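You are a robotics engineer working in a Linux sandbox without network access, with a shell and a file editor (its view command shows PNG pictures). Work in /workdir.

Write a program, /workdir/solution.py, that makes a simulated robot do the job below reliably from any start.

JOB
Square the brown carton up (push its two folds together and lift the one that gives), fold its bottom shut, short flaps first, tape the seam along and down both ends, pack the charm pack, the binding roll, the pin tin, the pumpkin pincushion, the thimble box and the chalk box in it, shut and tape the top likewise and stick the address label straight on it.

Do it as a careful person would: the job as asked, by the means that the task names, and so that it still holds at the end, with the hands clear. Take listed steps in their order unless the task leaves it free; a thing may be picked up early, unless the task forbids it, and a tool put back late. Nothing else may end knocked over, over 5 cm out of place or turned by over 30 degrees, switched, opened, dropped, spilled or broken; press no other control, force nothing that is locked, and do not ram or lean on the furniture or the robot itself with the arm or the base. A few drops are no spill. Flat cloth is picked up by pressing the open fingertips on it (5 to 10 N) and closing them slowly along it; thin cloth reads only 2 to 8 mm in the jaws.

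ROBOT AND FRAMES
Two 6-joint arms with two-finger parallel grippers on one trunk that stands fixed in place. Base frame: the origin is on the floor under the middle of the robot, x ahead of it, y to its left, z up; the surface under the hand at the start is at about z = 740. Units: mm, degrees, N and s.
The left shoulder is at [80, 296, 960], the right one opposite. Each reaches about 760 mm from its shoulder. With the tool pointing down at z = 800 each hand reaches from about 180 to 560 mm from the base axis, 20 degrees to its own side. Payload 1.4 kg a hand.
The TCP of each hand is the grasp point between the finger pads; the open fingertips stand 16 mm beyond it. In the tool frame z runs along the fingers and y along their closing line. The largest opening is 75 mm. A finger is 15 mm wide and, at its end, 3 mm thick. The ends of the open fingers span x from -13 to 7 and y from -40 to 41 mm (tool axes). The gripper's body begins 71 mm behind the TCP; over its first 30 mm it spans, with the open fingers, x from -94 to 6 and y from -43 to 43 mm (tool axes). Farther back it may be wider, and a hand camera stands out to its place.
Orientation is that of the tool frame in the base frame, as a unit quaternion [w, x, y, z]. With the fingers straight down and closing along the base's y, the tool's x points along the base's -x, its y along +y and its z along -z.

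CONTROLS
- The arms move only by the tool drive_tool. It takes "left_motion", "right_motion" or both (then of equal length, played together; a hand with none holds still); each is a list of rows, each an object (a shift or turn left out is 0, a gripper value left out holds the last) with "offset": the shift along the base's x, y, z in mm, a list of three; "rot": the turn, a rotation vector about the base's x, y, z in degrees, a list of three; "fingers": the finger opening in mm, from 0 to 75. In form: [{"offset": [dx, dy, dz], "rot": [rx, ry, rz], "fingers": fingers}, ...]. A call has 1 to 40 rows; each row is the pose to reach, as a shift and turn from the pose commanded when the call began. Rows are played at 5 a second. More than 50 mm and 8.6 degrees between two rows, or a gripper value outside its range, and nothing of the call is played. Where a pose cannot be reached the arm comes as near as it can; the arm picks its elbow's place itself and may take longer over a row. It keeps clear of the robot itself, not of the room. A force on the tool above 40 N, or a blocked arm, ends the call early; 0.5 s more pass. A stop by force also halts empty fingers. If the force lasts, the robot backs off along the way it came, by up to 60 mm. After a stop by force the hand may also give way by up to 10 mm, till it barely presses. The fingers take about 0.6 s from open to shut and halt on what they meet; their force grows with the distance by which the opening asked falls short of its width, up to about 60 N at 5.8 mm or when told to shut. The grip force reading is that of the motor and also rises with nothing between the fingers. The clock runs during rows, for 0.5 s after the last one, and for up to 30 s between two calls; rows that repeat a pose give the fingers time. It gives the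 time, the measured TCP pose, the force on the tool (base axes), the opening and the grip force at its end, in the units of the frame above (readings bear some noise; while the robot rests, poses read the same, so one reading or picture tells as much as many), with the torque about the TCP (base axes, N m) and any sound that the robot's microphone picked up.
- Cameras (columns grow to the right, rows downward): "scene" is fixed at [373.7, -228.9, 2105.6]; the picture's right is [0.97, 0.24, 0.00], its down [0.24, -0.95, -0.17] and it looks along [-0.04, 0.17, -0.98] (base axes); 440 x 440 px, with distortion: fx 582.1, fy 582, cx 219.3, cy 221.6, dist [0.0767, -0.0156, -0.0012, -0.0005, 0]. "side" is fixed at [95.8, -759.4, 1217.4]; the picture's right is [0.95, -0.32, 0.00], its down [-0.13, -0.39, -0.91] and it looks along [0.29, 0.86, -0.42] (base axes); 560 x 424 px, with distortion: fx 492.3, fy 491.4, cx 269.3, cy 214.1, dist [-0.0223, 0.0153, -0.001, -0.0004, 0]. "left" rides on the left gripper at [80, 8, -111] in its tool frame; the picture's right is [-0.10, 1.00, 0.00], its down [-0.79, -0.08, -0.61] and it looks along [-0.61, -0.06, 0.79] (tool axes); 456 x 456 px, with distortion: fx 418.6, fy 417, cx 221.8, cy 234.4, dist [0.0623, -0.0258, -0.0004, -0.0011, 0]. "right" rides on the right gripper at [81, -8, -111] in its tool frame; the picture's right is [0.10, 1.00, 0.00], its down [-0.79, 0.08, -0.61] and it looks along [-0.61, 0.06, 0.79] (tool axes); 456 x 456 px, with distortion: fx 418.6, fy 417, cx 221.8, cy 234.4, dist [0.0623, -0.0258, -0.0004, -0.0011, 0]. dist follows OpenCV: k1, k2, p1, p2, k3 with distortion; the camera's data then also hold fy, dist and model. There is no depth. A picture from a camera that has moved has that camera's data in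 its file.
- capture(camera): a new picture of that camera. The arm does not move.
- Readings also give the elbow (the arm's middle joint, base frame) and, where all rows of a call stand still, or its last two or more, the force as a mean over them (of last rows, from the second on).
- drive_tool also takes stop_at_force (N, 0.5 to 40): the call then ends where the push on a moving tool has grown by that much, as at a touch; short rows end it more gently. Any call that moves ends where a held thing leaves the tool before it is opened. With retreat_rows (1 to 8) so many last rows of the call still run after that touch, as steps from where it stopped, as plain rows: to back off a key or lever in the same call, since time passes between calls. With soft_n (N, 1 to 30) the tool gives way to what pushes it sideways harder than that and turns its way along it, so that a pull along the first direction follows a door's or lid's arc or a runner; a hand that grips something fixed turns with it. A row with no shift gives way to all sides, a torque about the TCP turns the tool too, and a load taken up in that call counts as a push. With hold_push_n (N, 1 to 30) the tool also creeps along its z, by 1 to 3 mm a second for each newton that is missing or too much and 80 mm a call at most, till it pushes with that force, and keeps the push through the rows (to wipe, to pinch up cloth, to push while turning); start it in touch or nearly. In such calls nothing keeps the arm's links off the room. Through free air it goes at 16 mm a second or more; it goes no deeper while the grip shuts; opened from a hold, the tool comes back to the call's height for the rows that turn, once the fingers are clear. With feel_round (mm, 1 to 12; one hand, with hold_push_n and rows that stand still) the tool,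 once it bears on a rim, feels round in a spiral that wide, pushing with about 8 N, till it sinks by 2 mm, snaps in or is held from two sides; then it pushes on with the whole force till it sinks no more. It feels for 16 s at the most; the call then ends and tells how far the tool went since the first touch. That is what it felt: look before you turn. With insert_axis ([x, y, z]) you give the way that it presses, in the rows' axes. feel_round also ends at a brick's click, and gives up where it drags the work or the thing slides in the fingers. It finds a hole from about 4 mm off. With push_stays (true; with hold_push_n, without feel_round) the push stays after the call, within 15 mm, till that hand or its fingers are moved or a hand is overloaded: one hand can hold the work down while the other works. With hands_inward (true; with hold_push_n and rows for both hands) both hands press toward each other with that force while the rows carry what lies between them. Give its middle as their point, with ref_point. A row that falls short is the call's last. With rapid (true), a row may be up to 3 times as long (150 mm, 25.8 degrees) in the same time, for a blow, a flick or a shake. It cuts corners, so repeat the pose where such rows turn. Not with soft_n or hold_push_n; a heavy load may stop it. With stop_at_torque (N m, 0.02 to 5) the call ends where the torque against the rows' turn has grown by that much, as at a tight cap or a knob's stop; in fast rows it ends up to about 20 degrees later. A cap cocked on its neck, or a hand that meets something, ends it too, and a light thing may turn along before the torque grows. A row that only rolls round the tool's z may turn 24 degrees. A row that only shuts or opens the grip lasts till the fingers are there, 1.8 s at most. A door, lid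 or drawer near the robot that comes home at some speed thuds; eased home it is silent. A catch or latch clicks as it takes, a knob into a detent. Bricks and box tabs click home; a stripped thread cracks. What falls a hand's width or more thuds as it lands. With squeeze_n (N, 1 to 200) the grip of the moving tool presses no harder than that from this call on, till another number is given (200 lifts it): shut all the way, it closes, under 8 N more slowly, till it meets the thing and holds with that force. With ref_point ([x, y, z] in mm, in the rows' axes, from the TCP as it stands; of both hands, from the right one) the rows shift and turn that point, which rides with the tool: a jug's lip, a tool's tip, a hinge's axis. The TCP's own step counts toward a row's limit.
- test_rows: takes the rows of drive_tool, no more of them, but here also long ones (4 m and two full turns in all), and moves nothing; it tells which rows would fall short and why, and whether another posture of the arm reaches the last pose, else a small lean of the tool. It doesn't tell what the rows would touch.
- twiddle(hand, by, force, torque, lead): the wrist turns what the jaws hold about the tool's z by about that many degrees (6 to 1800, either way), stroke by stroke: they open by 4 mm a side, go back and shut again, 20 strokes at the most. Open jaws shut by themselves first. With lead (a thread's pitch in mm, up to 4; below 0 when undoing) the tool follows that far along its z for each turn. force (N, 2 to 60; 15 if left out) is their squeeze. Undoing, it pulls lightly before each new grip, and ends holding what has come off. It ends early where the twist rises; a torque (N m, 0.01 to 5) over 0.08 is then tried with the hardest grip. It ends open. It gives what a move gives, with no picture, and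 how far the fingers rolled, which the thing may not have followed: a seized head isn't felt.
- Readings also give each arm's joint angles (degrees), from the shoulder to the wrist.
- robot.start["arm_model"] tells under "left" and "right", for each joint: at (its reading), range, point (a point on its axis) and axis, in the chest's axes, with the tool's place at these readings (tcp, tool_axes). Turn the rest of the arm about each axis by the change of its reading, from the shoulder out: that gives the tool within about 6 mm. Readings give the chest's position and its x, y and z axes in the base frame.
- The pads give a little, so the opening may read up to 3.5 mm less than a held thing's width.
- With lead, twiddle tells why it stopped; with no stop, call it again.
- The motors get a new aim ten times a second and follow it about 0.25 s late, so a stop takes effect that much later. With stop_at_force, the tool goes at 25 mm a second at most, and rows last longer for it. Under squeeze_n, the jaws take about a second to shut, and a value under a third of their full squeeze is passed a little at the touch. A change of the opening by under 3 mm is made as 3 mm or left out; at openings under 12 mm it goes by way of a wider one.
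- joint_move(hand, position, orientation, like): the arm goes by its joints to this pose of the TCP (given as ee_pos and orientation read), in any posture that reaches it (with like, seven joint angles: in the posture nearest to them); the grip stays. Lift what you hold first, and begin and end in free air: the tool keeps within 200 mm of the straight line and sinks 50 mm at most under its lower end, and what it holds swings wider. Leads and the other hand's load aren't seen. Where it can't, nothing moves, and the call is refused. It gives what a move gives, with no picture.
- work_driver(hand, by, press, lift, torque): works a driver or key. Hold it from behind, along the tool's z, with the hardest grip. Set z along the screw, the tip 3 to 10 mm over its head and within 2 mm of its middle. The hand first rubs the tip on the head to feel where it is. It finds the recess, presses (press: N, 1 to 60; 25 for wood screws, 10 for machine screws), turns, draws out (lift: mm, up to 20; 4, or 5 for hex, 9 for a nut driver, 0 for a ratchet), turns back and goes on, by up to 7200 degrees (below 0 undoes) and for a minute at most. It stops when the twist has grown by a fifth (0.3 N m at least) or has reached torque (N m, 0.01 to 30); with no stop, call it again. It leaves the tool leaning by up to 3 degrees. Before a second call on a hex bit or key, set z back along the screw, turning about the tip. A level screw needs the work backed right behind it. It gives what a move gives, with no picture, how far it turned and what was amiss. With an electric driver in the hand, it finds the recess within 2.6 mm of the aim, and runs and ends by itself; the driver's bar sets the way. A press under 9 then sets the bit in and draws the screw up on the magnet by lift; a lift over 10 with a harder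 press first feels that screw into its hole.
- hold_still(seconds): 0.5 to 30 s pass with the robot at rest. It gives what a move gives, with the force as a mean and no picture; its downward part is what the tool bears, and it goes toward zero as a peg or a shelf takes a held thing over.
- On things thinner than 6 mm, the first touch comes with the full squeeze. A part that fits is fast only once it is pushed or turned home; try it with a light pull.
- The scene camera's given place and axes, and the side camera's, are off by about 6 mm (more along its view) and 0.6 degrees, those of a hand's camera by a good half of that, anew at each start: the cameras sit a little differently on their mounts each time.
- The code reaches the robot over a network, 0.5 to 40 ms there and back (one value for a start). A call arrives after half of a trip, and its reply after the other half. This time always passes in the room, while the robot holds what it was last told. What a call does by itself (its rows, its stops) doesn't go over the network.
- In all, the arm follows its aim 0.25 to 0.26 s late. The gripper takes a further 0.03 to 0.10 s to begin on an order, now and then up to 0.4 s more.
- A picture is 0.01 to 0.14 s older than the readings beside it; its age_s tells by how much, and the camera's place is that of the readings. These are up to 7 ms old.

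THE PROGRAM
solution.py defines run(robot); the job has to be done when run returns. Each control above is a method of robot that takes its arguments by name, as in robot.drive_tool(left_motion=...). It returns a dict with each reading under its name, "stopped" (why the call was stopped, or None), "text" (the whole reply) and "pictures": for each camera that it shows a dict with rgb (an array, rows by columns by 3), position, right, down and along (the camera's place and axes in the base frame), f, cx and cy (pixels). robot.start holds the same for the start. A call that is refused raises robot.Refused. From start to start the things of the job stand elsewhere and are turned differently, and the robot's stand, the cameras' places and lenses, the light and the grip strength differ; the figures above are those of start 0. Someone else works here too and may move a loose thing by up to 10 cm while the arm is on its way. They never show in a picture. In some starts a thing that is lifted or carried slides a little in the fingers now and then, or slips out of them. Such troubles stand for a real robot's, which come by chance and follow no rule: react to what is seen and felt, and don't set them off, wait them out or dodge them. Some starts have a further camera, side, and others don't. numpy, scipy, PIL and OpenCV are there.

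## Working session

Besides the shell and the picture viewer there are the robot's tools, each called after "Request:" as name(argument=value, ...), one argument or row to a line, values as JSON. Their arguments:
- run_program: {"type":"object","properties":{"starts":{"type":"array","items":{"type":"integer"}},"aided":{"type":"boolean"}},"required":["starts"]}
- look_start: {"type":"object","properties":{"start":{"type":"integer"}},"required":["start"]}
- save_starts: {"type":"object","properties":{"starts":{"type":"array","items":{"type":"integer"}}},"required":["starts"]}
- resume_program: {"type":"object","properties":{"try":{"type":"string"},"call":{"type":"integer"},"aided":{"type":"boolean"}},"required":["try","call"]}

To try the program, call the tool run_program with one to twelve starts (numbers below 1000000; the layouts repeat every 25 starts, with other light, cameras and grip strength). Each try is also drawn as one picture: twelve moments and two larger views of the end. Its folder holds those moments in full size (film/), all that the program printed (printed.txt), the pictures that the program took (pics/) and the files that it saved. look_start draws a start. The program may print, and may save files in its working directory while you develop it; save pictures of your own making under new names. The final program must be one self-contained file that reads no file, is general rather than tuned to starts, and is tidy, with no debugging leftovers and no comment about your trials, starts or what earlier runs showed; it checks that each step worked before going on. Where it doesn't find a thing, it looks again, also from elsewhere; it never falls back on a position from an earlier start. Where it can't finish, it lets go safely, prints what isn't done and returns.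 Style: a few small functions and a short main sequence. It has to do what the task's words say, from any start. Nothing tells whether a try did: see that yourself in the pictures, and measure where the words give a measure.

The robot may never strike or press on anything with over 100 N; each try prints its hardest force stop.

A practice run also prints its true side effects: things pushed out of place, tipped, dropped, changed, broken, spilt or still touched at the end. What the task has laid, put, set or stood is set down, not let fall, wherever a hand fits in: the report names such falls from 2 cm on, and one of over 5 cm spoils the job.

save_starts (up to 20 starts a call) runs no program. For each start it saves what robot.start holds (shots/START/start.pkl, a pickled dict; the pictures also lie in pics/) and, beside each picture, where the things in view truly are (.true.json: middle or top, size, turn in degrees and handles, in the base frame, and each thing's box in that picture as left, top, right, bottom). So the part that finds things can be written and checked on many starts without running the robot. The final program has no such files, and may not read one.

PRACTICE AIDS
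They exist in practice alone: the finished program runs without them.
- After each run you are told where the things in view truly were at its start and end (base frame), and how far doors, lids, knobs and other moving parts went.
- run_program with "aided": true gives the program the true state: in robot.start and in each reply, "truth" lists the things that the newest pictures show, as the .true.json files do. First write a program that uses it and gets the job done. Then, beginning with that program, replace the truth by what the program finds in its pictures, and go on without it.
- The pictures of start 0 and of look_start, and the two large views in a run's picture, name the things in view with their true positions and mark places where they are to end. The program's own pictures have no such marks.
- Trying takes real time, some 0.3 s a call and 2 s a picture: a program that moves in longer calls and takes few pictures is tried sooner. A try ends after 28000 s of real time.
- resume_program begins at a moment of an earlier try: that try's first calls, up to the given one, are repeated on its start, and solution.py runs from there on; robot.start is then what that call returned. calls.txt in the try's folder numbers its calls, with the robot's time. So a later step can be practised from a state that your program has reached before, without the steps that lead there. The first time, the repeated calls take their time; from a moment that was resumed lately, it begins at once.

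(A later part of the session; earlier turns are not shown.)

```bash
cd /workdir && cat src/base.py src/plan.py
```

```text
import contextlib
import dataclasses
import functools
import itertools
import math
import re

import cv2
import numpy as np
from scipy.spatial.distance import cdist
from scipy.spatial.transform import Rotation

TABLE = 740.0
X, Y, Z = np.eye(3)
FINGERTIPS = 16 * Z  # in tool axes
SIDE = {"left": 1.0, "right": -1.0}
OTHER = {"left": "right", "right": "left"}
LIMITS = np.array([[-148, 173], [-88, 118], [20, 175], [-88, 88], [2, 178], [-118, 118]], float)
SAG = np.array([0, 0.055, 0.07, 0.3, 0.9, 0])  # degrees for each N m at a joint
PLAY = 0.1  # degrees of slack either way in the first joint
FRICTION = np.array([0.3, 0.7, 0.7, 0.07, 0.03, 0.03])  # N m
STIFFNESS = np.radians([80, 80, 80, 10, 10, 10])  # N m for each degree that a motor trails its aim


class Failed(Exception):
    """A step could not be done."""


class NoRoom(Failed):
    """A thing was left where it is, for want of room."""


def check(condition, trouble):
    if not condition:
        raise Failed(trouble)


# ---------------------------------------------------------------- geometry

def vec(*a):
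    return np.array(a, float)


def norm(v):
    return float(np.linalg.norm(v))


def unit(v):
    return np.asarray(v, float) / norm(v)


def wrap(deg, period=360.0):
    return (deg + period / 2) % period - period / 2


def cos(deg):
    return np.cos(np.radians(deg))


def sin(deg):
    return np.sin(np.radians(deg))


def heading(v):
    return math.degrees(math.atan2(v[1], v[0]))


def rotmat(v):
    return cv2.Rodrigues(np.radians(np.asarray(v, float)))[0]


def rotvec(R):
    return np.degrees(Rotation.from_matrix(R).as_rotvec())


class Pose:
    """A place and an orientation; pose * pose chains them and pose * points moves points."""

    def __init__(self, p=(0, 0, 0), R=None):
        self.p = np.array(p, float)
        self.R = np.eye(3) if R is None else R

    def __mul__(self, other):
        if isinstance(other, Pose):
            return Pose(self.p + self.R @ other.p, self.R @ other.R)
        return np.asarray(other, float) @ self.R.T + self.p

    def __add__(self, shift):
        return Pose(self.p + shift, self.R)

    def inv(self):
        return Pose(-self.R.T @ self.p, self.R.T)

    def toward(self, other, share):
        return Pose(self.p + share * (other.p - self.p), rotmat(share * rotvec(other.R @ self.R.T)) @ self.R)

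    def gap(self, other):
        """Millimetres and degrees to another pose."""
        return norm(other.p - self.p), norm(rotvec(other.R @ self.R.T))


def axes(along, camera_side):
    """Tool axes with the fingers along one direction and the camera toward another."""
    z = unit(along)
    x = unit(camera_side - z * np.dot(camera_side, z))
    return np.column_stack([x, np.cross(z, x), z])


DOWN = axes(-Z, -X)


# ---------------------------------------------------------------- arm model

def shoulder(hand):
    return vec(60, 300 * SIDE[hand], 960)


def joints(hand, pose):
    """Joint angles for a pose, and by how many degrees they keep inside their ranges."""
    s, R = SIDE[hand], pose.R
    w = pose.p - 166.3 * R[:, 2] - 44.0 * R[:, 0] - shoulder(hand)
    az = math.atan2(w[1], w[0])
    c, n = math.cos(az), math.sin(az)
    A = np.array([[c, n, 0], [-n, c, 0], [0, 0, 1]]) @ R
    yaw = math.asin(max(-1.0, min(1.0, A[1, 2])))
    pitch = math.atan2(-A[2, 2], A[0, 2])
    roll = math.atan2(A[1, 0], A[1, 1])
    r = math.hypot(w[0], w[1]) - 20 - 74 * math.cos(pitch)
    h = w[2] + 74 * math.sin(pitch)
    reach = math.hypot(r, h)
    d = min(max(reach, 20.0), 516.0)
    lift = math.atan2(r, h) - math.acos((264 ** 2 + d * d - 252.24 ** 2) / (528 * d))
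    elbow = math.pi - math.acos((264 ** 2 + 252.24 ** 2 - d * d) / (528 * 252.24)) + 0.24017
    q = np.degrees([-s * az, lift, elbow, pitch + math.pi / 2 - lift - elbow,
                    math.pi / 2 + s * yaw, -s * roll])
    return q, min((q - LIMITS[:, 0]).min(), (LIMITS[:, 1] - q).min(), 515 - reach)


def forward(hand, q):
    """The tool's pose at these joint angles, and each joint's point and axis."""
    s = SIDE[hand]
    links = ((shoulder(hand), -s * Z, q[0]), (20 * X, Y, q[1]), (264 * Z, Y, q[2] - 90),
             (vec(245, 0, 60), Y, q[3]), (74 * X, s * Z, q[4] - 90), (0 * X, -s * X, q[5]))
    p, R, points, hinges = np.zeros(3), np.eye(3), [], []
    for shift, axis, angle in links:
        p = p + R @ shift
        points.append(p)
        hinges.append(R @ axis)
        R = R @ rotmat(axis * angle)
    tool = Pose(p + R @ vec(166.3, 0, -44), R @ np.column_stack([-Z, Y, X]))
    return tool, np.array(points), np.array(hinges)


def sag(hand, q):
    """How far each joint gives under the arm's own weight."""
    tool, P, A = forward(hand, q)
    centres = np.array([(P[1] + P[2]) / 2, (P[2] + P[3]) / 2, P[4], P[4] + 20 * tool.R[:, 2], P[4] + 80 * tool.R[:, 2]])
    weights = vec(1.3, 0.9, 0.45, 0.35, 0.6) * 9.81e-3
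    moments = np.array([weights[max(j - 1, 0):] @ (centres[max(j - 1, 0):] - P[j]) for j in range(6)])
    return SAG * (moments[:, 0] * A[:, 1] - moments[:, 1] * A[:, 0])


def subdivide(hands, a, b):
    """Even steps between two sets of joint angles, each short enough for one row."""
    count, haste = 0.5, 2
    while haste > 1:
        count = math.ceil(count * haste)
        steps = np.linspace(a, b, count + 1)
        ways = [[forward(hand, q[k])[0] for q in steps] for k, hand in enumerate(hands)]
        haste = np.max([p.gap(q) / vec(44, 7.6) for way in ways for p, q in zip(way, way[1:])])
    return steps[1:]


class Arm:
    """One arm, with the errors between what its motors read and where it truly is."""

    def __init__(self, name):
        self.name = name
        self.motors = np.zeros(6)
        self.errors = np.zeros(15)  # joint offsets, base shift, camera shift, camera turn
        self.push = np.zeros(3)  # the force that the tool is to exert
        self.point = FINGERTIPS  # where on the tool it does so
        self.carried = None  # the name of what it carries, and the grasp
        self.load = (0.0, np.zeros(3))  # the weight carried, and where on the tool
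        self.held = np.zeros((0, 4))  # balls that fill what is carried, in tool axes
        self.idle = True  # whether it may be sent out of the other arm's way
        self.astray = False  # whether a stop has left its aim known only roughly

    def true(self, q):
        return forward(self.name, q + self.errors[:6] + sag(self.name, q))[0] + self.errors[6:9]

    def angles(self, pose):
        q = joints(self.name, pose + -self.errors[6:9])[0] - self.errors[:6]
        return q - sag(self.name, q)

    def command(self, pose, push):
        """The motor angles to aim at for the soft arm to stand at a pose while it pushes, short of aiming into the robot's body."""
        q = self.angles(pose)
        tool, P, A = forward(self.name, q)
        moments = np.cross(tool * self.point - P, push) + np.cross(tool * self.load[1] - P, Z * self.load[0])
        torques = (moments * A).sum(1) / 1000
        for share in (1, 0.9, 0.8, 0.7, 0.6, 0.5):
            aim = np.clip(q + share * (torques / STIFFNESS + torques * SAG), *LIMITS.T)
            if not push.any() or off_body(self, aim) > -2:
                break
        return aim

    def give(self, way):
        """The millimetres that the working point yields to a newton in a direction."""
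        tool, P, A = forward(self.name, self.angles(self.goal))
        return (np.cross(A, tool * self.point - P) @ way) ** 2 @ np.radians(1 / STIFFNESS) / 1000

    @property
    def lag(self):
        return self.goal * self.point - self.pose * self.point

    def margin(self, pose):
        q, room = joints(self.name, pose + -self.errors[6:9])
        q = q - self.errors[:6]
        return min(room, (q - LIMITS[:, 0]).min(), (LIMITS[:, 1] - q).min(), (q[2] - 35) / 2)

    def update(self, reply):
        w, x, y, z = reply[self.name + "_orientation"]
        self.read = Pose(reply[self.name + "_ee_pos"], Rotation.from_quat([x, y, z, w]).as_matrix())
        q = joints(self.name, self.read)[0]
        self.motors = vec(np.clip(self.motors[0], q[0] - PLAY, q[0] + PLAY), *q[1:])
        self.force = np.array(reply[self.name + "_wrist_force"])
        self.width = reply[self.name + "_gripper_width"]

    @property
    def q(self):
        """The joint angles, less what the joints give under the tool's push."""
        torques = STIFFNESS * (joints(self.name, self.aim)[0] - self.motors)
        return self.motors - SAG * (torques - np.clip(torques, -FRICTION, FRICTION))

    @property
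    def pose(self):
        return self.true(self.q)


class Rig:
    """The robot, driven in true poses."""

    def __init__(self, robot):
        self.robot = robot
        self.left, self.right = Arm("left"), Arm("right")
        self.arms = {"left": self.left, "right": self.right}
        self.errors = np.zeros(6)  # shift and turn of the scene camera
        self.greens = {}  # the table's tints in each camera
        self.things = {}  # the blocks that each known thing fills
        self.frames = {}  # where each was last seen
        self.homes = {}  # and where it was first picked up
        self.carton = None
        self.doubts = ()  # how else the carton may be
        self.spot = None  # the frame on the table in which the carton is worked on
        self.table = None  # a map of the table
        self.note(robot.start)
        for arm in self.arms.values():
            arm.aim = arm.read
            arm.goal = arm.pose

    def blocks(self, *but):
        return [b for name, blocks in self.things.items() if name not in but for b in blocks]

    def note(self, reply):
        self.reply = reply
        for arm in self.arms.values():
            arm.update(reply)

    def play(self, tracks, fingers=None, **options):
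        """Plays a list of (pose, push) for each hand, easing in and out."""
        arms = [self.arms[name] for name in tracks]
        stations = [[joints(arm.name, arm.aim)[0]] + [arm.command(*row) for row in tracks[arm.name]] for arm in arms]
        stations = np.array(stations).swapaxes(0, 1)
        for arm in arms:
            arm.idle = False
        steps = [stations[0]] + [q for a, b in zip(stations, stations[1:]) for q in subdivide(list(tracks), a, b)]
        for first in range(0, len(steps) - 1, 38):
            q = np.pad(steps[first:first + 39], ((1, 2), (0, 0), (0, 0)), "edge")
            aims = [[forward(name, a)[0] for a in (q[:-2, k] + q[1:-1, k] + q[2:, k]) / 3] for k, name in enumerate(tracks)]
            for arm, poses in zip(arms, aims):
                rows = [{"offset": (a.p - arm.aim.p).tolist(), "rot": rotvec(a.R @ arm.aim.R.T).tolist()} for a in poses]
                if fingers and arm.name in fingers:
                    rows[0]["fingers"] = float(fingers[arm.name])
                options[arm.name + "_motion"] = rows
            self.note(self.robot.drive_tool(**options))
            short = re.search(r"as far as the arm can: rows? (\d+)", self.reply["text"])
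            if self.reply["stopped"]:
                self.break_off({arm: arm.read for arm in self.arms.values()})
            if short:
                self.break_off({arm: [arm.aim, *poses][int(short[1]) - 1] for arm, poses in zip(arms, aims)})
            for arm, poses in zip(arms, aims):
                arm.aim, (arm.goal, arm.push) = poses[-1], tracks[arm.name][-1]

    def break_off(self, aims):
        """Notes where a call that ended early has left the arms aimed."""
        for arm, aim in aims.items():
            arm.aim, arm.astray = aim, True
            arm.goal, arm.push = arm.pose, np.zeros(3)
        raise Failed("an arm was stopped")

    def settle(self, arm):
        """Tells an arm in free air its aim outright, so that rows count from a known pose again."""
        x, y, z, w = Rotation.from_matrix(arm.aim.R).as_quat()
        with contextlib.suppress(self.robot.Refused):
            self.note(self.robot.joint_move(hand=arm.name, position=arm.aim.p.tolist(), orientation=[w, x, y, z]))
            arm.astray = False

    def move(self, speed=150, spin=36, fingers=None, push=None, rest=0, **goals):
        """Moves the hands in straight lines through their waypoints, in step; a new push builds up on the first leg."""
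        ways = {name: goals.pop(name) for name in SIDE if name in goals}
        ways = {name: [self.arms[name].goal] + (w if isinstance(w, list) else [w]) for name, w in ways.items()}
        pushes = {name: (self.arms[name].push, (push or {}).get(name, np.zeros(3))) for name in ways}
        tracks = {name: [] for name in ways}
        for k in range(1, max(map(len, ways.values()))):
            legs = {name: (w[min(k - 1, len(w) - 1)], w[min(k, len(w) - 1)]) for name, w in ways.items()}
            far, angle = np.max([a.gap(b) for a, b in legs.values()], axis=0)
            change = max(norm(b - a) for a, b in pushes.values()) if k == 1 else 0
            rows = max(1, math.ceil(5 * max(far / speed, angle / spin) + change / 4 - 0.01))
            for name, (a, b) in legs.items():
                old, new = pushes[name]
                tracks[name] += [(a.toward(b, s), new if k > 1 else old + s * (new - old)) for s in np.arange(1, rows + 1) / rows]
        self.play({name: t + t[-1:] * rest for name, t in tracks.items()}, fingers, **goals)

    def lead(self, hand, poses, ways=None, near=4):
        """Leads a hand through poses against a spring, pushing each way as hard as it takes."""
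        arm = self.arms[hand]
        force = norm(arm.push)
        for pose, way in zip(poses, ways or itertools.repeat(-Z)):
            for _ in range(6):
                self.move(speed=60, push={hand: force * way}, **{hand: pose})
                lag = arm.lag @ way
                force = np.clip(force + 1.5 * lag / (arm.give(way) + 0.3), 0, 14)
                if abs(lag) < near:
                    break
            check(lag < 14, "something is in a hand's way")

    def wait(self, seconds):
        self.note(self.robot.hold_still(seconds=seconds))

    def grip(self, rows=2, squeeze=None, **widths):
        options = {} if squeeze is None else {"squeeze_n": squeeze}
        self.play({name: [(self.arms[name].goal, self.arms[name].push)] * rows for name in widths}, widths, **options)


# ---------------------------------------------------------------- keeping clear

CUBE = np.array(list(itertools.product((-1, 1), repeat=3)))


class Block:
    """A box-shaped obstacle."""

    def __init__(self, pose, size):
        self.pose, self.half = pose, np.asarray(size, float) / 2

    @property
    def corners(self):
        return self.pose * (CUBE * self.half)


def upright(p, yaw=0.0):
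    return Pose(p, rotmat(yaw * Z))


def tip(p, R):
    """The tool pose with these axes whose fingertips are at p."""
    return Pose(p - 16 * R[:, 2], R)


def attitudes(hand, p, leans=(10, 22, 34, 46, 58, 68), turns=range(-90, 91, 30), rolls=range(-100, 101, 25)):
    """Tool axes to choose from at a point: leaning away from the shoulder, turned to either side, and rolled."""
    out = heading(p - shoulder(hand))
    return [rotmat((out + t) * Z) @ rotmat(-a * Y) @ rotmat((r - t) * Z) @ DOWN for a in leans for t in turns for r in rolls]


def sticks(R, normal):
    """Whether fingertips with these axes meet a face with their pads; the rest of a finger is slippery."""
    x, y, z = normal @ R
    return abs(x) < -0.9 * z and abs(y) < sin(55)


@functools.cache
def gripper_balls(width):
    """Balls (x, y, z, radius) that fill the gripper in tool axes, the fingertips first."""
    finger = ((16, 2, (-5, 4)), (0, 4.5, (-19, -8, 2)), (-18, 7.5, (-32, -16, -1)), (-34, 10, (-52, -28, -4)), (-52, 12, (-84, -58, -32, -6)))
    balls = [(x, s * (width / 2 + r), z, r) for z, r, xs in finger for x in xs for s in (1, -1)]
    balls += [(x, y, -68, 13) for x in (-82, -57, -32, -7) for y in (-31, 0, 31)]
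    balls += [(-44, 0, z, 31) for z in (-95, -120, -145, -170)]
    return np.array(balls + [(x, 0, -117, 8) for x in (0, 20, 40, 60)] + [(88, 0, -113, 22)], float)


def lowest(pose, width):
    """The height of the gripper's lowest point."""
    balls = gripper_balls(round(width))
    return ((pose * balls[:, :3])[:, 2] - balls[:, 3]).min()


def arm_balls(arm, pose, width):
    """Balls that fill the gripper, the wrist and the arm, and last what it holds."""
    s, q = SIDE[arm.name], joints(arm.name, pose)[0]
    out = vec(cos(q[0]), -s * sin(q[0]), 0)
    pitch = q[1:4].sum() - 90
    ahead, above = out * cos(pitch) - Z * sin(pitch), out * sin(pitch) + Z * cos(pitch)
    wrist = pose * vec(-44, 0, -166.3)
    root = shoulder(arm.name) + 20 * out
    elbow = root + 264 * (out * sin(q[1]) + Z * cos(q[1]))
    shares = np.array([[0], [0.2], [0.4], [0.6], [0.8]])
    links = np.vstack([wrist + 40 * above, wrist + 80 * above, wrist - 37 * ahead,
                       (wrist - 74 * ahead) * (1 - shares) + elbow * shares, elbow * (1 - shares) + root * shares])
    balls = gripper_balls(round(width))
    return (np.vstack([pose * balls[:, :3], links, pose * arm.held[:, :3]]),
            np.concatenate([balls[:, 3], [38] * 8, [72], [38] * 4, arm.held[:, 3]]))


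def distances(points, blocks):
    """Signed distance from each point to the nearest block."""
    p, R, half = (np.array(a) for a in zip(*((b.pose.p, b.pose.R, b.half) for b in blocks)))
    d = np.abs((points - p[:, None]) @ R) - half[:, None]
    return (np.linalg.norm(np.maximum(d, 0), axis=2) + np.minimum(d.max(2), 0)).min(0)


def lining(blocks):
    """Balls (x, y, z, radius) that line the sides of some lying blocks."""
    balls = []
    for block in blocks:
        radius = max(10, block.half.min())
        xs, ys = (np.linspace(-1, 1, 1 + math.ceil(half / radius)) for half in block.half[:2])
        centres = block.pose * ([(x, y, 0) for x in xs for y in ys if 1 in (abs(x), abs(y))] * (block.half - radius))
        balls.append(np.insert(centres, 3, radius, 1))
    return np.vstack(balls)


def apart(blocks, others):
    """The gap between two sets of blocks."""
    balls = lining(blocks)
    return (distances(balls[:, :3], others) - balls[:, 3]).min()


def between(one, other):
    """The gap between two sets of balls."""
    return (cdist(one[0], other[0]) - one[1][:, None] - other[1]).min()


BODY = [Block(Pose(p), size) for p, size in (((55, 300, 930), (115, 115, 140)), ((55, -300, 930), (115, 115, 140)),
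                                             ((40, 0, 845), (260, 860, 80)), ((-55, 0, 1300), (80, 80, 900)))]


def off_body(arm, q):
    """The gap between the robot's body and a hand or its wrist at these motor angles."""
    points, radii = arm_balls(arm, forward(arm.name, q)[0], arm.width)
    return (distances(points[:56], BODY) - radii[:56]).min()


def gap(arm, pose, width, blocks, touched=(), other=None):
    """The millimetres that an arm keeps from everything; its fingertips may meet the table and what is touched."""
    points, radii = balls = arm_balls(arm, pose, width)
    gaps = [(points[10:, 2] - radii[10:]).min() + 8 - TABLE]
    if (distances(points[:56], BODY) - radii[:56]).min() < 45:
        gaps.append(off_body(arm, arm.angles(pose)))
    if blocks:
        gaps.append((distances(points, blocks) - radii).min())
    if touched:
        gaps.append((distances(points[16:], touched) - radii[16:]).min())
    if other:
        gaps.append(between(balls, other) - 10)
    return min(gaps)


def room(arm, pose, *surroundings):
    """The least that a pose leaves to spare, in degrees of a joint or in millimetres."""
    margin = arm.margin(pose)
    return margin - 50 if margin < 0 else min(margin, gap(arm, pose, *surroundings))


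def route(hand, start, end, spare):
    """Joint angles that lead from start to end and keep clear, grown as a tree from either end."""
    ends = [(q, spare(q) - 2) for q in (start, end)]

    def free(a, b):
        steps = np.linspace(a, b, 2 + int(np.abs(b - a).max() / 2))
        return all(spare(q) >= min(20, *(least + norm(q - e) / 2 for e, least in ends)) for q in steps[::-1])

    if free(start, end):
        return [start, end]
    trees, rng = ([[start]], [[end]]), np.random.default_rng(0)
    for k in range(3000):
        mine, theirs = trees[k % 2], trees[1 - k % 2]
        way = mine[int(len(mine) * rng.random() ** 2)]
        q = np.clip(way[-1] + rng.normal(0, 1, 6) * rng.uniform(5, 30), LIMITS[:, 0] + 8, LIMITS[:, 1] - 8)
        if k % 4 < 2:
            q = joints(hand, forward(hand, way[-1])[0] + (rng.normal(0, 0.6, 3) + Z) * rng.uniform(10, 70))[0].clip(*LIMITS.T)
        if free(way[-1], q):
            mine.append(way + [q])
            near = min(theirs, key=lambda w: norm(w[-1] - q))
            if free(q, near[-1]):
                return (mine[-1] + near[::-1])[::-1 if k % 2 else 1]
    raise Failed("no free way for the arm")


def partner(g, hand):
    """The balls of the other arm, unless it can make way."""
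    other = g.arms[OTHER[hand]]
    return None if other.idle else arm_balls(other, other.pose, other.width)


def travel(g, hand, goal, width=None):
    """Takes a hand to a pose, clear of everything, and sets its fingers."""
    arm, other, blocks = g.arms[hand], g.arms[OTHER[hand]], g.blocks()
    start, end = arm.angles(arm.goal), arm.angles(goal)
    if width is not None and width < arm.width - 5:
        g.grip(**{hand: width})
    arm.idle, balls = False, arm_balls(other, other.pose, other.width)
    if other.idle and min(between(arm_balls(arm, arm.true(q), 75), balls) for q in np.linspace(start, end, 12)) < 50:
        park(g, other.name)
        balls = arm_balls(other, other.pose, other.width)

    def spare(q):
        pose = forward(hand, q)[0]
        sound = norm(joints(hand, pose)[0] - q) < 1 and norm((pose * vec(-44, 0, -166) - shoulder(hand))[:2]) > 70
        return gap(arm, arm.true(q), max(arm.width, width or 0), blocks, (), balls) if sound else -np.inf

    if arm.margin(goal) < -5 or spare(end) < -5:
        raise Failed(f"the {hand} hand cannot get to {np.round(goal.p)}")
    g.play({hand: [(arm.true(q), 0 * Z) for q in route(hand, start, end, spare)[1:]]}, None if width is None else {hand: width})
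    if arm.astray:
        g.settle(arm)


def best(options, rate):
    """The option whose worst rating is highest, and that rating; rate yields an option's ratings one by one."""
    winner, record = None, -np.inf
    for option in options:
        worst = np.inf
        for rating in rate(option):
            worst = min(worst, rating)
            if worst <= record:
                break
        else:
            winner, record = option, worst
    return winner, record


PARK = {hand: Pose((230, 480 * s, 990), rotmat(30 * s * Z) @ DOWN) for hand, s in SIDE.items()}


def park(g, *hands):
    for hand in hands or SIDE:
        if g.arms[hand].goal.gap(PARK[hand])[0] > 20:
            travel(g, hand, PARK[hand])
        g.arms[hand].idle = True
```

```bash
cd /workdir && cat src/sight.py src/things.py
```

```text
# ---------------------------------------------------------------- pictures

def disc(radius):
    return cv2.getStructuringElement(cv2.MORPH_ELLIPSE, (2 * radius + 1,) * 2)


class View:
    """A picture, with where its camera and the arms stood."""

    def __init__(self, g, name):
        if name in SIDE:
            g.wait(0.5)
        picture = g.robot.capture(camera=name)["pictures"][name]
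        self.name, self.rgb, self.greens = name, np.asarray(picture["rgb"], np.uint8), g.greens
        self.lens = np.array([[picture["f"], 0, picture["cx"]], [0, picture.get("fy", picture["f"]), picture["cy"]], [0, 0, 1]])
        self.dist = np.array(picture.get("dist", np.zeros(5)), float)
        axes_given = Rotation.from_matrix(np.column_stack([picture[k] for k in ("right", "down", "along")]))
        self.mount = (g.arms[name].read.inv() if name in SIDE else Pose()) * Pose(picture["position"], axes_given.as_matrix())
        self.stood = {hand: (arm.q, arm.width) for hand, arm in g.arms.items()}
        self.place(g)
        self.mask(g)

    def place(self, g):
        """Puts the camera where it truly is."""
        arm = g.arms.get(self.name)
        carrier, errors = (arm.true(self.stood[arm.name][0]), arm.errors[9:]) if arm else (Pose(), g.errors)
        self.pose = carrier * Pose(self.mount.p + errors[:3], rotmat(errors[3:]) @ self.mount.R)

    def mask(self, g):
        """Marks the pixels that the robot leaves in sight and that have the table behind them."""
        free = np.ones(self.rgb.shape[:2], np.uint8)
        if g.table is not None:
            rays = (self.rays(np.dstack(np.indices(free.shape)[::-1])) @ self.pose.R.T).reshape(*free.shape, 3)
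            ground = self.pose.p + rays * (TABLE - self.pose.p[2]) / np.minimum(rays[..., 2:], -0.01)
            free = cv2.remap(cv2.erode(g.table, disc(3)), np.float32((ground - GRID[0, 0])[..., 1::-1] / 4), None, cv2.INTER_NEAREST)
        for hand, (q, width) in self.stood.items():
            points, radii = arm_balls(g.arms[hand], g.arms[hand].true(q), width)
            for pixel, radius, depth in zip(self.pixels(points), radii, (points - self.pose.p) @ self.pose.R[:, 2]):
                if depth > radius + 25:
                    spare = 4 if hand == self.name else 15
                    cv2.circle(free, pixel.astype(int), int(self.lens[0, 0] * (radius + spare) / depth), 0, -1)
        self.free = free > 0
        if self.name in SIDE:
            self.free[int(0.84 * len(free)):] = False

    def pixels(self, points):
        p = (np.asarray(points, float) - self.pose.p) @ self.pose.R
        xy = np.clip(p[..., :2] / np.maximum(p[..., 2:], 1), -20, 20)
        r = np.minimum((xy * xy).sum(-1, keepdims=True), 1)
        k1, k2, p1, p2, k3 = self.dist
        xy = xy * (1 + r * (k1 + r * (k2 + r * k3)) + 2 * xy @ vec([p2], [p1])) + r * vec(p2, p1)
        return xy * self.lens.diagonal()[:2] + self.lens[:2, 2]

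    def rays(self, pixels):
        """Directions through pixels, in the camera's axes."""
        xy = cv2.undistortPoints(np.asarray(pixels, float).reshape(-1, 1, 2), self.lens, self.dist).reshape(-1, 2)
        rays = np.column_stack([xy, np.ones(len(xy))])
        return rays / np.linalg.norm(rays, axis=1, keepdims=True)

    def tints(self):
        """For each pixel the logarithms of red and of blue over green, and of brightness."""
        light = np.log(cv2.GaussianBlur(self.rgb.astype(np.float32), (0, 0), 0.6) + 2)
        return np.dstack([light[..., ::2] - light[..., 1:2], light[..., 1]])

    def colours(self):
        """The tints less those of the table."""
        tints, table = self.tints(), self.greens[self.name]
        green = tints[(np.abs(tints - table) < (0.06, 0.12, 0.7)).all(2)]
        return tints - np.float32(np.median(green, 0) if len(green) > 2000 else table)

    def outline(self, solids, spare=0):
        """The pixels that convex solids cover, and so many more round them."""
        covered = np.zeros(self.free.shape, np.uint8)
        for solid in solids:
            cv2.fillConvexPoly(covered, cv2.convexHull(np.int32(self.pixels(solid) * 16)), 1, shift=4)
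        return cv2.dilate(covered, disc(spare)) > 0

    def sample(self, image, points):
        """What an image laid over this picture holds at a grid of points."""
        return cv2.remap(image.astype(np.float32), self.pixels(points).astype(np.float32), None, cv2.INTER_LINEAR)

    def shows(self, points, hidden, spare=1):
        """Which of a grid of points are in sight past the robot and some solids."""
        return self.sample(self.free & ~self.outline(hidden, spare), points)


def look(g, point, hands=SIDE, turn=0, distance=380):
    """Pictures of a point from above and from the hands, each from its own side or from so many degrees further round."""
    views = []
    for hand in [hand for hand in hands if norm(point - shoulder(hand)) < 820]:
        arm, surroundings = g.arms[hand], (g.blocks(), (), partner(g, hand))
        lens, sight = vec(80, 0, -111), vec(-sin(30), 0, cos(30))
        wanted = rotmat((heading(point - shoulder(hand)) + turn - 12 * SIDE[hand]) * Z) @ vec(cos(48), 0, -sin(48))

        def rate(pose):
            nearer = distance - norm(pose * lens - point)
            yield 25 - 16 * norm(pose.R @ sight - wanted) - nearer / 15 - norm(joints(hand, pose)[0] - arm.motors) / 40
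            yield room(arm, pose, 75, *surroundings)

        options = [Pose(point - R @ (far * sight + lens), R) for far in range(distance, 280, -50) for R in attitudes(hand, point, range(20, 96, 15))]
        travel(g, hand, best(options, rate)[0], None if len(arm.held) else 75)
        views.append(View(g, hand))
        arm.idle = True
    views.insert(0, View(g, "scene"))
    notice_moves(g, views)
    return views


def like(sample, tolerances):
    """A tone: it rates colours from 1 near a sample down to -1 beyond the tolerances."""
    return lambda colours: np.clip(2.5 * (1 - np.linalg.norm((colours - np.float32(sample)) / np.float32(tolerances), axis=2)), -1, 1)


GRID = np.dstack([*np.mgrid[100:1000:4.0, -900:500:4.0], np.full((225, 350), TABLE)])  # the table's plane


def spot(views, tone, shape, height, yaws, hidden=(), within=True):
    """Where on the table a shape stands out best in a tone, as x, y and yaw, and how well, up to 1."""
    total, count = -0.3, 0.3
    for view in views:
        shown = view.shows(GRID + height * Z, hidden)
        total, count = total + shown * tone(view.sample(view.colours, GRID + height * Z)), count + shown
    ratings = []
    for yaw in yaws:
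        stamp = np.zeros((111, 111), np.float32)
        for solid in shape((0, 0, yaw)):
            cv2.fillConvexPoly(stamp, cv2.convexHull(np.int32(solid[:, 1::-1] / 4 + 55.5)), 1)
        ring = cv2.dilate(stamp, disc(4)) - cv2.dilate(stamp, disc(1))
        ratings.append(np.where(within, cv2.filter2D(total / count, -1, stamp / stamp.sum() - ring / ring.sum()) / 2, -1))
    k, i, j = np.unravel_index(np.argmax(ratings), np.shape(ratings))
    return vec(*GRID[i, j, :2], yaws[k]), ratings[k][i, j]


class Pane:
    """The part of a picture round some solids, as a tone at an even scale."""

    def __init__(self, view, tone, solids, hidden, margin, grain):
        points = np.concatenate(solids)
        size = max(100, (points.mean(0) - view.pose.p) @ view.pose.R[:, 2]) / view.lens[0, 0]
        pixels, end = view.pixels(points), np.array(view.free.shape[::-1])
        self.low = np.clip(pixels.min(0) - margin / size, 0, end - 4).astype(int)
        high = np.clip(pixels.max(0) + margin / size, self.low + 4, end).astype(int)
        self.view, self.zoom = view, size / grain
        tones = (tone(view.colours) * (view.free & ~view.outline(hidden, 1)))[self.low[1]:high[1], self.low[0]:high[0]]
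        self.tones = cv2.resize(np.float32(tones), None, fx=self.zoom, fy=self.zoom)

    def cover(self, solids):
        covered = np.zeros(self.tones.shape, np.uint8)
        for corners in np.int32(((self.view.pixels(solids) - self.low + 0.5) * self.zoom - 0.5) * 16):
            cv2.fillConvexPoly(covered, cv2.convexHull(corners), 1, shift=4)
        return covered

    def score(self, solids):
        covered = self.cover(solids)
        return cv2.mean(self.tones, covered)[0] * cv2.countNonZero(covered)

    def sides(self, solids):
        """The sum and the count of the tones seen just inside an outline, and of those just outside it."""
        covered = self.cover(solids)
        bands = [self.tones[band] for band in (covered > cv2.erode(covered, disc(5)), covered < cv2.dilate(covered, disc(5)))]
        return np.array([(band.sum(), np.count_nonzero(band)) for band in bands])


def fit(views, tone, shape, start, spread, hidden=(), grain=1.0):
    """The numbers near start with which a shape's outline best covers a tone, and its contrast there, up to 1."""
    start, spread = np.array(start, float), np.array(spread, float)
    panes = [Pane(view, tone, shape(start), hidden, 25 + 3 * spread[0], grain) for view in views]
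    panes = sorted(panes, key=lambda pane: -pane.sides(shape(start))[1, 1] / max(pane.zoom, 1))[:4]
    rng, middle, scatter = np.random.default_rng(0), np.zeros(len(start)), np.eye(len(start))
    for _ in range(10 + 3 * np.count_nonzero(spread)):
        steps = rng.multivariate_normal(0 * middle, scatter, 24)
        scores = [sum(pane.score(solids) for pane in panes) - 5 * x @ x for x in middle + steps for solids in [shape(start + x * spread)]]
        steps = steps[np.argsort(scores)[-6:]]
        middle, scatter = middle + steps.mean(0), 0.6 * scatter + 0.4 * steps.T @ steps / 6
    numbers = start + middle * spread
    sums, counts = sum(pane.sides(shape(numbers)) for pane in panes).T
    return numbers, sums / (counts + 50) @ (0.5, -0.5)


# ---------------------------------------------------------------- calibration

SURVEY = {
    "left": ((-25, 0, 135, 70, 40, 5), (10, 30, 85, 80, 35, 25), (30, -25, 150, 10, 75, 95), (20, 10, 80, 65, 80, 80),
             (40, -20, 105, 75, 100, 25), (25, 5, 130, -15, 90, -100), (45, -10, 150, -10, 125, -95), (25, 30, 60, 80, 95, -90)),
    "right": ((0, 30, 95, 75, 40, 40), (-25, -5, 135, 35, 35, 65), (10, -15, 125, 30, 100, 95), (50, -25, 110, 75, 95, 60),
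              (30, 20, 115, 15, 145, -80), (20, 0, 145, -20, 130, -95), (30, -20, 130, 30, 85, -80), (-20, 25, 60, 70, 75, -100))}


def features(view):
    """Rays to the distinct spots of a picture, and their descriptors."""
    grey = cv2.cvtColor(view.rgb, cv2.COLOR_RGB2GRAY)
    sift = cv2.SIFT_create(contrastThreshold=0.012 * grey.mean() / 100)
    spots, codes = sift.detectAndCompute(grey, view.free.astype(np.uint8))
    if len(spots) < 3:
        return np.tile(Z, (3, 1)), np.zeros((3, 128))
    return view.rays(np.array([s.pt for s in spots]) - 0.25), np.sqrt(codes / codes.sum(1, keepdims=True))


def matches(views):
    """For each spot seen in two pictures, the numbers of both and its ray in each."""
    found = []
    for (i, (rays, codes)), (j, (others, theirs)) in itertools.combinations(enumerate(map(features, views)), 2):
        apart = cdist(codes, theirs)
        nearest, (first, second) = apart.argmin(1), np.sort(apart, 1)[:, :2].T
        good = np.flatnonzero((first < np.minimum(0.75 * second, 0.5)) & (apart.argmin(0)[nearest] == np.arange(len(codes))))
        found += [((i, j), (rays[k], others[nearest[k]])) for k in good if len(good) >= 4]
    if len(found) < 50:
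        raise Failed("the cameras show too little to calibrate the arms")
    return [np.array(column) for column in zip(*found)]


def calibrate(g, views, pairs, touches=()):
    """Finds the errors of arms and cameras that make matching rays meet and put the touches on the table."""
    numbers, rays = pairs
    spread = np.array(([0.7] * 3 + [3] * 3 + [15] * 3 + [3] * 3 + [0.3] * 3) * 2 + [6] * 3 + [0.5] * 3)

    def misses(errors):
        g.left.errors, g.right.errors, g.errors = np.split(errors, [15, 30])
        for view in views:
            view.place(g)
        p, R = (np.array(a)[numbers] for a in zip(*((v.pose.p, v.pose.R) for v in views)))
        d = np.einsum("nkij,nkj->nki", R, rays)
        normals = np.cross(p[:, 1:] - p[:, :1], d)
        heights = [lowest(arm.true(q), 0) - TABLE for arm, q in touches]
        return np.append(420 * (normals[:, 0] * d[:, 1]).sum(1) / np.linalg.norm(normals, axis=(1, 2)), heights)

    errors = np.concatenate([g.left.errors, g.right.errors, g.errors])
    for scale in (2, 1, 1) if touches else (40, 40, 20, 20, 10, 10, 5, 5, 3, 2, 2, 1, 1):
        miss = misses(errors)
        slopes = np.column_stack([(misses(errors + step) - miss) / 0.01 for step in 0.01 * np.eye(36)])
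        weights = np.where(np.arange(len(miss)) < len(rays), (scale + miss ** 2 / scale) ** -2, 1)
        errors = errors - np.linalg.solve(slopes.T * weights @ slopes + np.diag(spread ** -2), slopes.T * weights @ miss + errors / spread ** 2)
    agreeing = (np.abs(misses(errors)) < 1).sum()
    for view in views:
        view.mask(g)
    for arm in g.arms.values():
        arm.goal = arm.true(joints(arm.name, arm.aim)[0])
    return agreeing


def table_green(views):
    """The tints of the table in one camera's pictures: the greenest that are common there."""
    tints = np.vstack([view.tints()[view.free] for view in views])
    tints = tints[tints[:, 2] > 3.5]
    counts, reds, blues = np.histogram2d(tints[:, 0], tints[:, 1], 60, ((-0.5, 0.1), (-0.9, 0.3)))
    counts = cv2.GaussianBlur(counts, (0, 0), 1.5)
    peaks = np.argwhere((counts == cv2.dilate(counts, disc(2))) & (counts > 0.2 * counts.max()))
    peak = min((vec(reds[i], blues[j]) for i, j in peaks), key=sum)
    return np.median(tints[(np.abs(tints[:, :2] - peak) < (0.05, 0.1)).all(1)], 0)


def survey(g):
    """Pictures from above and from many postures of both arms."""
    g.play({hand: [(arm.pose + 40 * Z, 0 * Z), (PARK[hand], 0 * Z)] for hand, arm in g.arms.items()}, dict(left=75, right=75))
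    views = [View(g, "scene")]
    for postures in zip(*SURVEY.values()):
        g.play({hand: [(forward(hand, q)[0], 0 * Z)] for hand, q in zip(SURVEY, postures)})
        views += [View(g, hand) for hand in SIDE]
    for name in ("scene", *SIDE):
        g.greens[name] = table_green([view for view in views if view.name == name])
    return views


# ---------------------------------------------------------------- the things on the table

RED = like((1.1, 0.1, 0), (0.62, 0.3, 9))
SLATE = like((0.11, 0.3, -0.8), (0.13, 0.22, 1.0))
WHITE = like((0.17, 0.17, 0.65), (0.17, 0.25, 0.7))
PALETTE = dict(table=(0, 0.02, -0.1), teal=(-0.36, 0.06, -0.1), green=(0, -0.45, -0.3), grey=(0.12, 0.23, -0.1),
               white=(0.19, 0.13, 0.5), tan=(0.28, -0.14, 0), purple=(0.46, 0.58, -0.8), pink=(0.5, 0.11, 0),
               orange=(0.66, -0.46, -0.2), red=(1.15, 0.14, -0.9))
REACH = np.any([np.linalg.norm((GRID - shoulder(hand))[..., :2], axis=2) < 800 for hand in SIDE], axis=0)
ROUND = np.array([(cos(a), sin(a), z) for z in (-1, 1) for a in range(0, 360, 30)])
SQUARE = np.tile(CUBE, (3, 1))
PLUMP = np.array([(r * cos(a), r * sin(a), z) for r, z in ((0.65, -1), (1, -0.5), (1, 0.25), (0.6, 0.85)) for a in range(0, 360, 30)])
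GOODS = {  # form, size, and the percentages of its colours
    "pumpkin pincushion": (PLUMP, (51, 51, 32), dict(orange=92, green=4, tan=4)),
    "chalk box": (CUBE, (66, 42, 20), dict(white=54, pink=23, red=23)),
    "thimble box": (CUBE, (36, 36, 32), dict(purple=40, white=38, grey=14, table=8)),
    "binding roll": (ROUND, (52, 52, 38), dict(green=44, tan=40, table=13, white=3)),
    "charm pack": (CUBE, (55, 55, 24), dict(tan=48, grey=31, white=21)),
    "pin tin": (ROUND, (50, 50, 21), dict(white=48, table=21, grey=19, teal=12))}


def placed(numbers):
    """The frame on the table at an x, a y and a yaw."""
    return upright((*numbers[:2], TABLE), numbers[2])


def part(form, centre, size):
    return form * np.array(size) / 2 + centre


def rigid(*parts):
    """The shape of a thing that is made of these convex parts."""
    return lambda numbers: placed(numbers) * np.array(parts)


FLAT = rigid(part(CUBE, (0, 70, 3), (242, 200, 6)), part(CUBE, (0, -70, 10), (242, 200, 5)), part(CUBE, (0, 0, 4), (234, 338, 6)))
GUN = rigid(part(SQUARE, (-90.5, -17, 29), (127, 22, 30)), part(ROUND, (34, 10, 54), (72, 72, 2)))
LABEL = rigid(part(CUBE, (0, 0, 75), (90, 56, 0.4)))
BULK = dict(  # the centres and sizes of the blocks that each thing fills
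    carton=[((0, 0, 6), (242, 340, 12))],
    gun=[((-90, -17, 29), (128, 24, 30)), ((34, 10, 29), (108, 80, 58)), ((34, 10, 29), (80, 108, 58)), ((117, -22, 28), (76, 82, 56))],
    label=[((37.5, 0, 38), (118, 120, 76)), ((0, 0, 75), (100, 66, 12))],
    **{name: [(size[2] / 2 * Z, size)] for name, (_, size, _) in GOODS.items()})


def bulk(name, frame):
    return [Block(frame * Pose(centre), size) for centre, size in BULK[name]]


def note(g, name, frame):
    g.frames[name], g.things[name] = frame, bulk(name, frame)
    return frame


def solids(blocks):
    return [block.corners for block in blocks]


def filled(colours):
    """The tone of anything but bare table, with each edge halfway up its blur."""
    apart = np.linalg.norm((colours - np.float32((0, 0.01, -0.1))) / np.float32((0.085, 0.16, 1.6)), axis=2)
    tones = np.clip(2.5 * (apart / np.maximum(1, 0.42 * cv2.dilate(apart, disc(3))) - 1), -1, 1)
    return cv2.morphologyEx(tones, cv2.MORPH_CLOSE, disc(2))


def card(colours):
    """The tone of brown card, from its dark inside to its grey sheen."""
    warmth = colours[..., 0] + 0.45 * colours[..., 1]
    return np.min([3 - np.abs(warmth - 0.32) / 0.06, 2.6 - 20 * colours[..., 1] - 5 * colours[..., 2].clip(0.2, None) + 1], axis=0).clip(-1, 1)


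def likeness(views, mix, height, radius, hidden):
    """For each place on the table, how well the colours round it match a mix, up to 1."""
    shares = 1e-3
    for view in views:
        colours = view.sample(view.colours, GRID + height * Z).reshape(-1, 3)
        nearest = cdist(colours, list(PALETTE.values()), "sqeuclidean", w=(1, 1, 0.02)).argmin(1).reshape(GRID.shape[:2])
        shares = shares + np.eye(len(PALETTE))[nearest] * view.shows(GRID + height * Z, hidden)[..., None]
    shares = np.abs(cv2.filter2D(shares, -1, disc(radius // 4)))
    return np.sqrt(shares / shares.sum(2, keepdims=True)) @ np.sqrt([mix.get(colour, 0) / 100 for colour in PALETTE])


def ever(views, tone):
    """The places on the table that some picture shows in a tone."""
    return np.any([view.sample(view.free & (tone(view.colours) > 0), GRID) > 0.5 for view in views], axis=0)


def patches(places):
    """The connected patches of a map, less its specks, the largest first."""
    count, numbers = cv2.connectedComponents(cv2.morphologyEx(np.uint8(places), cv2.MORPH_OPEN, disc(2)))
    return sorted((numbers == number for number in range(1, count)), key=np.sum, reverse=True)


def map_clutter(g, views, bare):
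    """Notes whatever else stands on the table; what is large and white is a leaning board."""
    g.things["clutter"], g.things["boards"], white = [], [], ever(views, WHITE)
    seen = np.any([view.shows(GRID, solids(g.blocks() + BODY[2:3]), 4) > 0.99 for view in views], axis=0)
    for lump in patches(seen & ~bare & (clearance(g, g.blocks()) > 10)):
        if white[lump].sum() > 500 + 0.5 * lump.sum():
            foot = patches(lump & (np.cumsum(lump, 0) < 8))[0]
            centre, size, yaw = cv2.minAreaRect(np.float32(GRID[foot][:, :2]))
            face = placed((*centre, wrap(yaw + 90 * np.argmin(size), 180))) * Pose(-min(size) / 2 * X, rotmat(30 * Y))
            g.things["boards"].append(Block(face * Pose((31, 0, 150)), (64, max(size) + 6, 310)))
        else:
            for band in np.array_split(GRID[lump], 1 + lump.sum() // 800):
                centre, size, yaw = cv2.minAreaRect(np.float32(band[:, :2]))
                g.things["clutter"].append(Block(placed((*centre, yaw)) + 20 * Z, (*size, 40)))


def find(g, views, name, tone, shape, height, yaws, within=True, least=0.2):
    """The x, y and yaw of a thing, and its contrast there; that is 0 if the pictures do not show it."""
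    hidden = solids(g.blocks(name, "clutter"))
    numbers, rating = spot(views, tone, shape, height, yaws, hidden, g.table & REACH & within)
    for spread, grain in ((10, 1.2), (4, 0.6)):
        numbers, contrast = fit(views, tone, shape, numbers, spread * vec(1, 1, 1.5 * (len(yaws) > 1)), hidden, grain)
    log(name, numbers, "%.2f %.2f" % (rating, contrast))
    return numbers, contrast * (rating > least and contrast > 0.15)


def find_flat(g, views):
    """The frame of the flat carton, with y toward the fold where its short panel lies on top."""
    numbers, contrast = find(g, views, "carton", card, FLAT, 8, range(-90, 90, 6))
    if contrast:
        slots = placed(numbers) * np.array([[(x, y + d, 10) for x in (-105, -85, -65, 65, 85, 105) for y in (30, -30)] for d in range(-7, 8)])
        darkness = 0
        for view in views:
            light = view.sample(view.colours[..., 2], slots)
            darkness += (np.median(light, 0) - light.min(0)) * (view.shows(slots, ()).min(0) > 0.99)
        return note(g, "carton", placed(numbers + 180 * Z * darkness.reshape(-1, 2).sum(0).argmax()))


def find_gun(g, views):
    """The frame of the tape gun, with x from its handle to its roller."""
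    numbers, contrast = find(g, views, "gun", RED, GUN, 48, range(0, 360, 8))
    if contrast:
        return note(g, "gun", placed(numbers))


def find_label(g, views):
    """The frame under the label, with x from its free end onto the feeder."""
    likely = likeness(views, dict(grey=50, white=50), 75, 50, solids(g.blocks("label", "clutter"))) > 0.75
    numbers, contrast = find(g, views, "label", WHITE, LABEL, 75, range(0, 180, 8), likely, 0.45)
    if contrast:
        ends = placed(numbers) * np.array([[(x, y, 75) for x in (70, -70)] for y in range(-50, 51, 10)])
        slate = sum(view.sample(SLATE(view.colours) * view.free, ends).sum(0) for view in views)
        return note(g, "label", placed(numbers + 180 * Z * slate.argmax()))


def find_lying(g, views, name, tipping, within, least):
    """The contrast and the frame of a good that is tipped by a rotation vector."""
    form, size, _ = GOODS[name]
    middle, R = size[2] / 2 * Z, rotmat(tipping)
    height = abs(R[2] @ size) / 2
    rest = Pose(height * Z - R @ middle, R)
    yaws = range(0, 180, 10) if form is CUBE or tipping.any() else (0,)
    numbers, contrast = find(g, views, name, filled, rigid(rest * part(form, middle, size)), height, yaws, within, least)
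    return contrast * (1 - norm(tipping) / 600), placed(numbers) * rest


def find_good(g, views, name):
    """The frame under one of the goods. One that has been handled may have fallen on another side, of other colours."""
    form, size, mix = GOODS[name]
    likely = likeness(views, mix, 16, 26, solids(g.blocks(*GOODS, "clutter"))) * (g.table & REACH)
    finds = [find_lying(g, views, name, 0 * Z, likely > max(0.85, likely.max() - 0.03), 0.2)]
    if name in g.homes and finds[0][0] < 0.4:
        tippings = [0 * Z] + [90 * axis for axis, height in ((X, size[1]), (Y, size[0])) if height > 1.2 * size[2]]
        near = (clearance(g, g.blocks(name)) > 10) & (away(g.things[name][0].pose.p) < 250)
        finds += [find_lying(g, views, name, tipping, near, 0.3) for tipping in tippings[:2 + (form is CUBE)]]
    contrast, frame = max(finds, key=lambda pair: pair[0])
    if contrast:
        return note(g, name, frame)


FINDERS = dict(carton=find_flat, gun=find_gun, label=find_label, **{name: functools.partial(find_good, name=name) for name in GOODS})


def take_stock(g, views):
    """Maps the table and notes the frames of all things, with None for those that the pictures do not show."""
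    bare = ever(views, lambda colours: -filled(colours))
    wide = np.uint8(sum(patch for patch in patches(bare) if patch.sum() > 500))
    g.table = cv2.fillConvexPoly(wide, cv2.convexHull(cv2.findNonZero(wide)), 1)
    g.frames = {name: finder(g, views) for name, finder in FINDERS.items()}
    map_clutter(g, views, bare)


def locate(g, name):
    """Looks for a thing where it was last seen, then from other sides and all over the table; gives its frame."""
    brink = GRID[g.table > 0][:, 0].min()
    last = np.mean(solids(g.things[name]), (0, 1)) if name in g.things else vec(brink + 200, 0, TABLE)
    nearer, views = min(SIDE, key=lambda hand: norm(last - shoulder(hand))), []
    for point, turn in [(last, 0), (last, 40), *((vec(brink + 200, y, TABLE), 0) for y in (200, -100, -450))]:
        views += look(g, point, SIDE if views or name == "carton" else [nearer], turn)
        frame = FINDERS[name](g, views)
        if frame is not None:
            return frame
    raise Failed(f"the {name} is not to be seen")


def notice_moves(g, views):
    """Finds the loose things anew where the pictures show bare table in their place."""
    for name in ("gun", "label", *GOODS):
        if name in g.things and g.frames[name] and not packed(g, name):
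            block, hidden = g.things[name][0], solids(g.blocks(name, "clutter"))
            points = block.pose * (0.5 * ROUND * block.half)[None]
            if sum((view.shows(points, hidden) * view.sample(filled(view.colours), points)).mean() for view in views) < -0.3:
                log("MOVED", name)
                g.frames[name] = FINDERS[name](g, views)


def on_table(g, points):
    i, j = np.int32((points - GRID[0, 0])[:, :2].T / 4 + 0.5)
    return g.table[i.clip(0, len(GRID) - 1), j.clip(0, GRID.shape[1] - 1)].all()


def clearance(g, blocks, brink=0):
    """For each place, the mm to the nearest block, or to so far beyond the table's edge."""
    free = cv2.dilate(g.table, disc(brink // 4))
    for solid in solids(blocks):
        cv2.fillConvexPoly(free, cv2.convexHull(np.int32((solid - GRID[0, 0])[:, 1::-1] / 4 + 0.5)), 0)
    return 4 * cv2.distanceTransform(free, cv2.DIST_L2, 5)


def away(point):
    """For each place, the mm along the table to a point."""
    return np.linalg.norm(GRID[..., :2] - point[:2], axis=2)


def bare_place(g, hand):
    """Brings a hand over a place where it sees nothing on the table; gives its pose with the fingertips down there."""
    for _ in range(4):
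        handy = np.minimum(clearance(g, g.blocks()), 60) - np.abs(away(shoulder(hand)) - 390) / 6 - np.abs(GRID[..., 1]) / 20
        place = GRID.reshape(-1, 3)[handy.argmax()]
        pose, _ = best((tip(place, R) for R in attitudes(hand, place, (10, 25, 40))), lambda p: [room(g.arms[hand], p, 0, g.blocks())])
        travel(g, hand, pose * Pose(-75 * Z))
        log("bare", place, "%.2f" % ever([View(g, hand)], filled)[away(place) < 32].mean())
        if ever([View(g, hand)], filled)[away(place) < 32].mean() < 0.06:
            return pose
        g.things["clutter"].append(Block(Pose(place), (80, 80, 80)))
    raise Failed("there is no bare place on the table")


def touch_table(g, hand):
    """Sets a hand's fingertips on the table; gives the arm and its joint angles there."""
    arm, pose = g.arms[hand], bare_place(g, hand)
    g.grip(**{hand: 0})
    g.move(**{hand: pose + 20 * Z})
    hanging = arm.lag[2]
    for depth in range(-10, 40, 5):
        g.move(speed=25, **{hand: pose + -depth * Z})
        if arm.lag[2] < hanging - 12:
            touch = arm, arm.q
            g.move(**{hand: pose + 100 * Z})
            travel(g, hand, PARK[hand], 75)
            return touch
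    raise Failed(f"the {hand} hand does not feel the table")


def get_ready(g):
    """Calibrates the arms and the cameras, and finds the things."""
    views = survey(g)
    pairs = matches(views)
    calibrate(g, views, pairs)
    take_stock(g, views)
    g.play({hand: [(PARK[hand], 0 * Z)] for hand in SIDE})
    calibrate(g, views, pairs, [touch_table(g, hand) for hand in SIDE])
    take_stock(g, views)
    for name in ("gun", "label"):
        if not g.frames[name]:
            locate(g, name)
```

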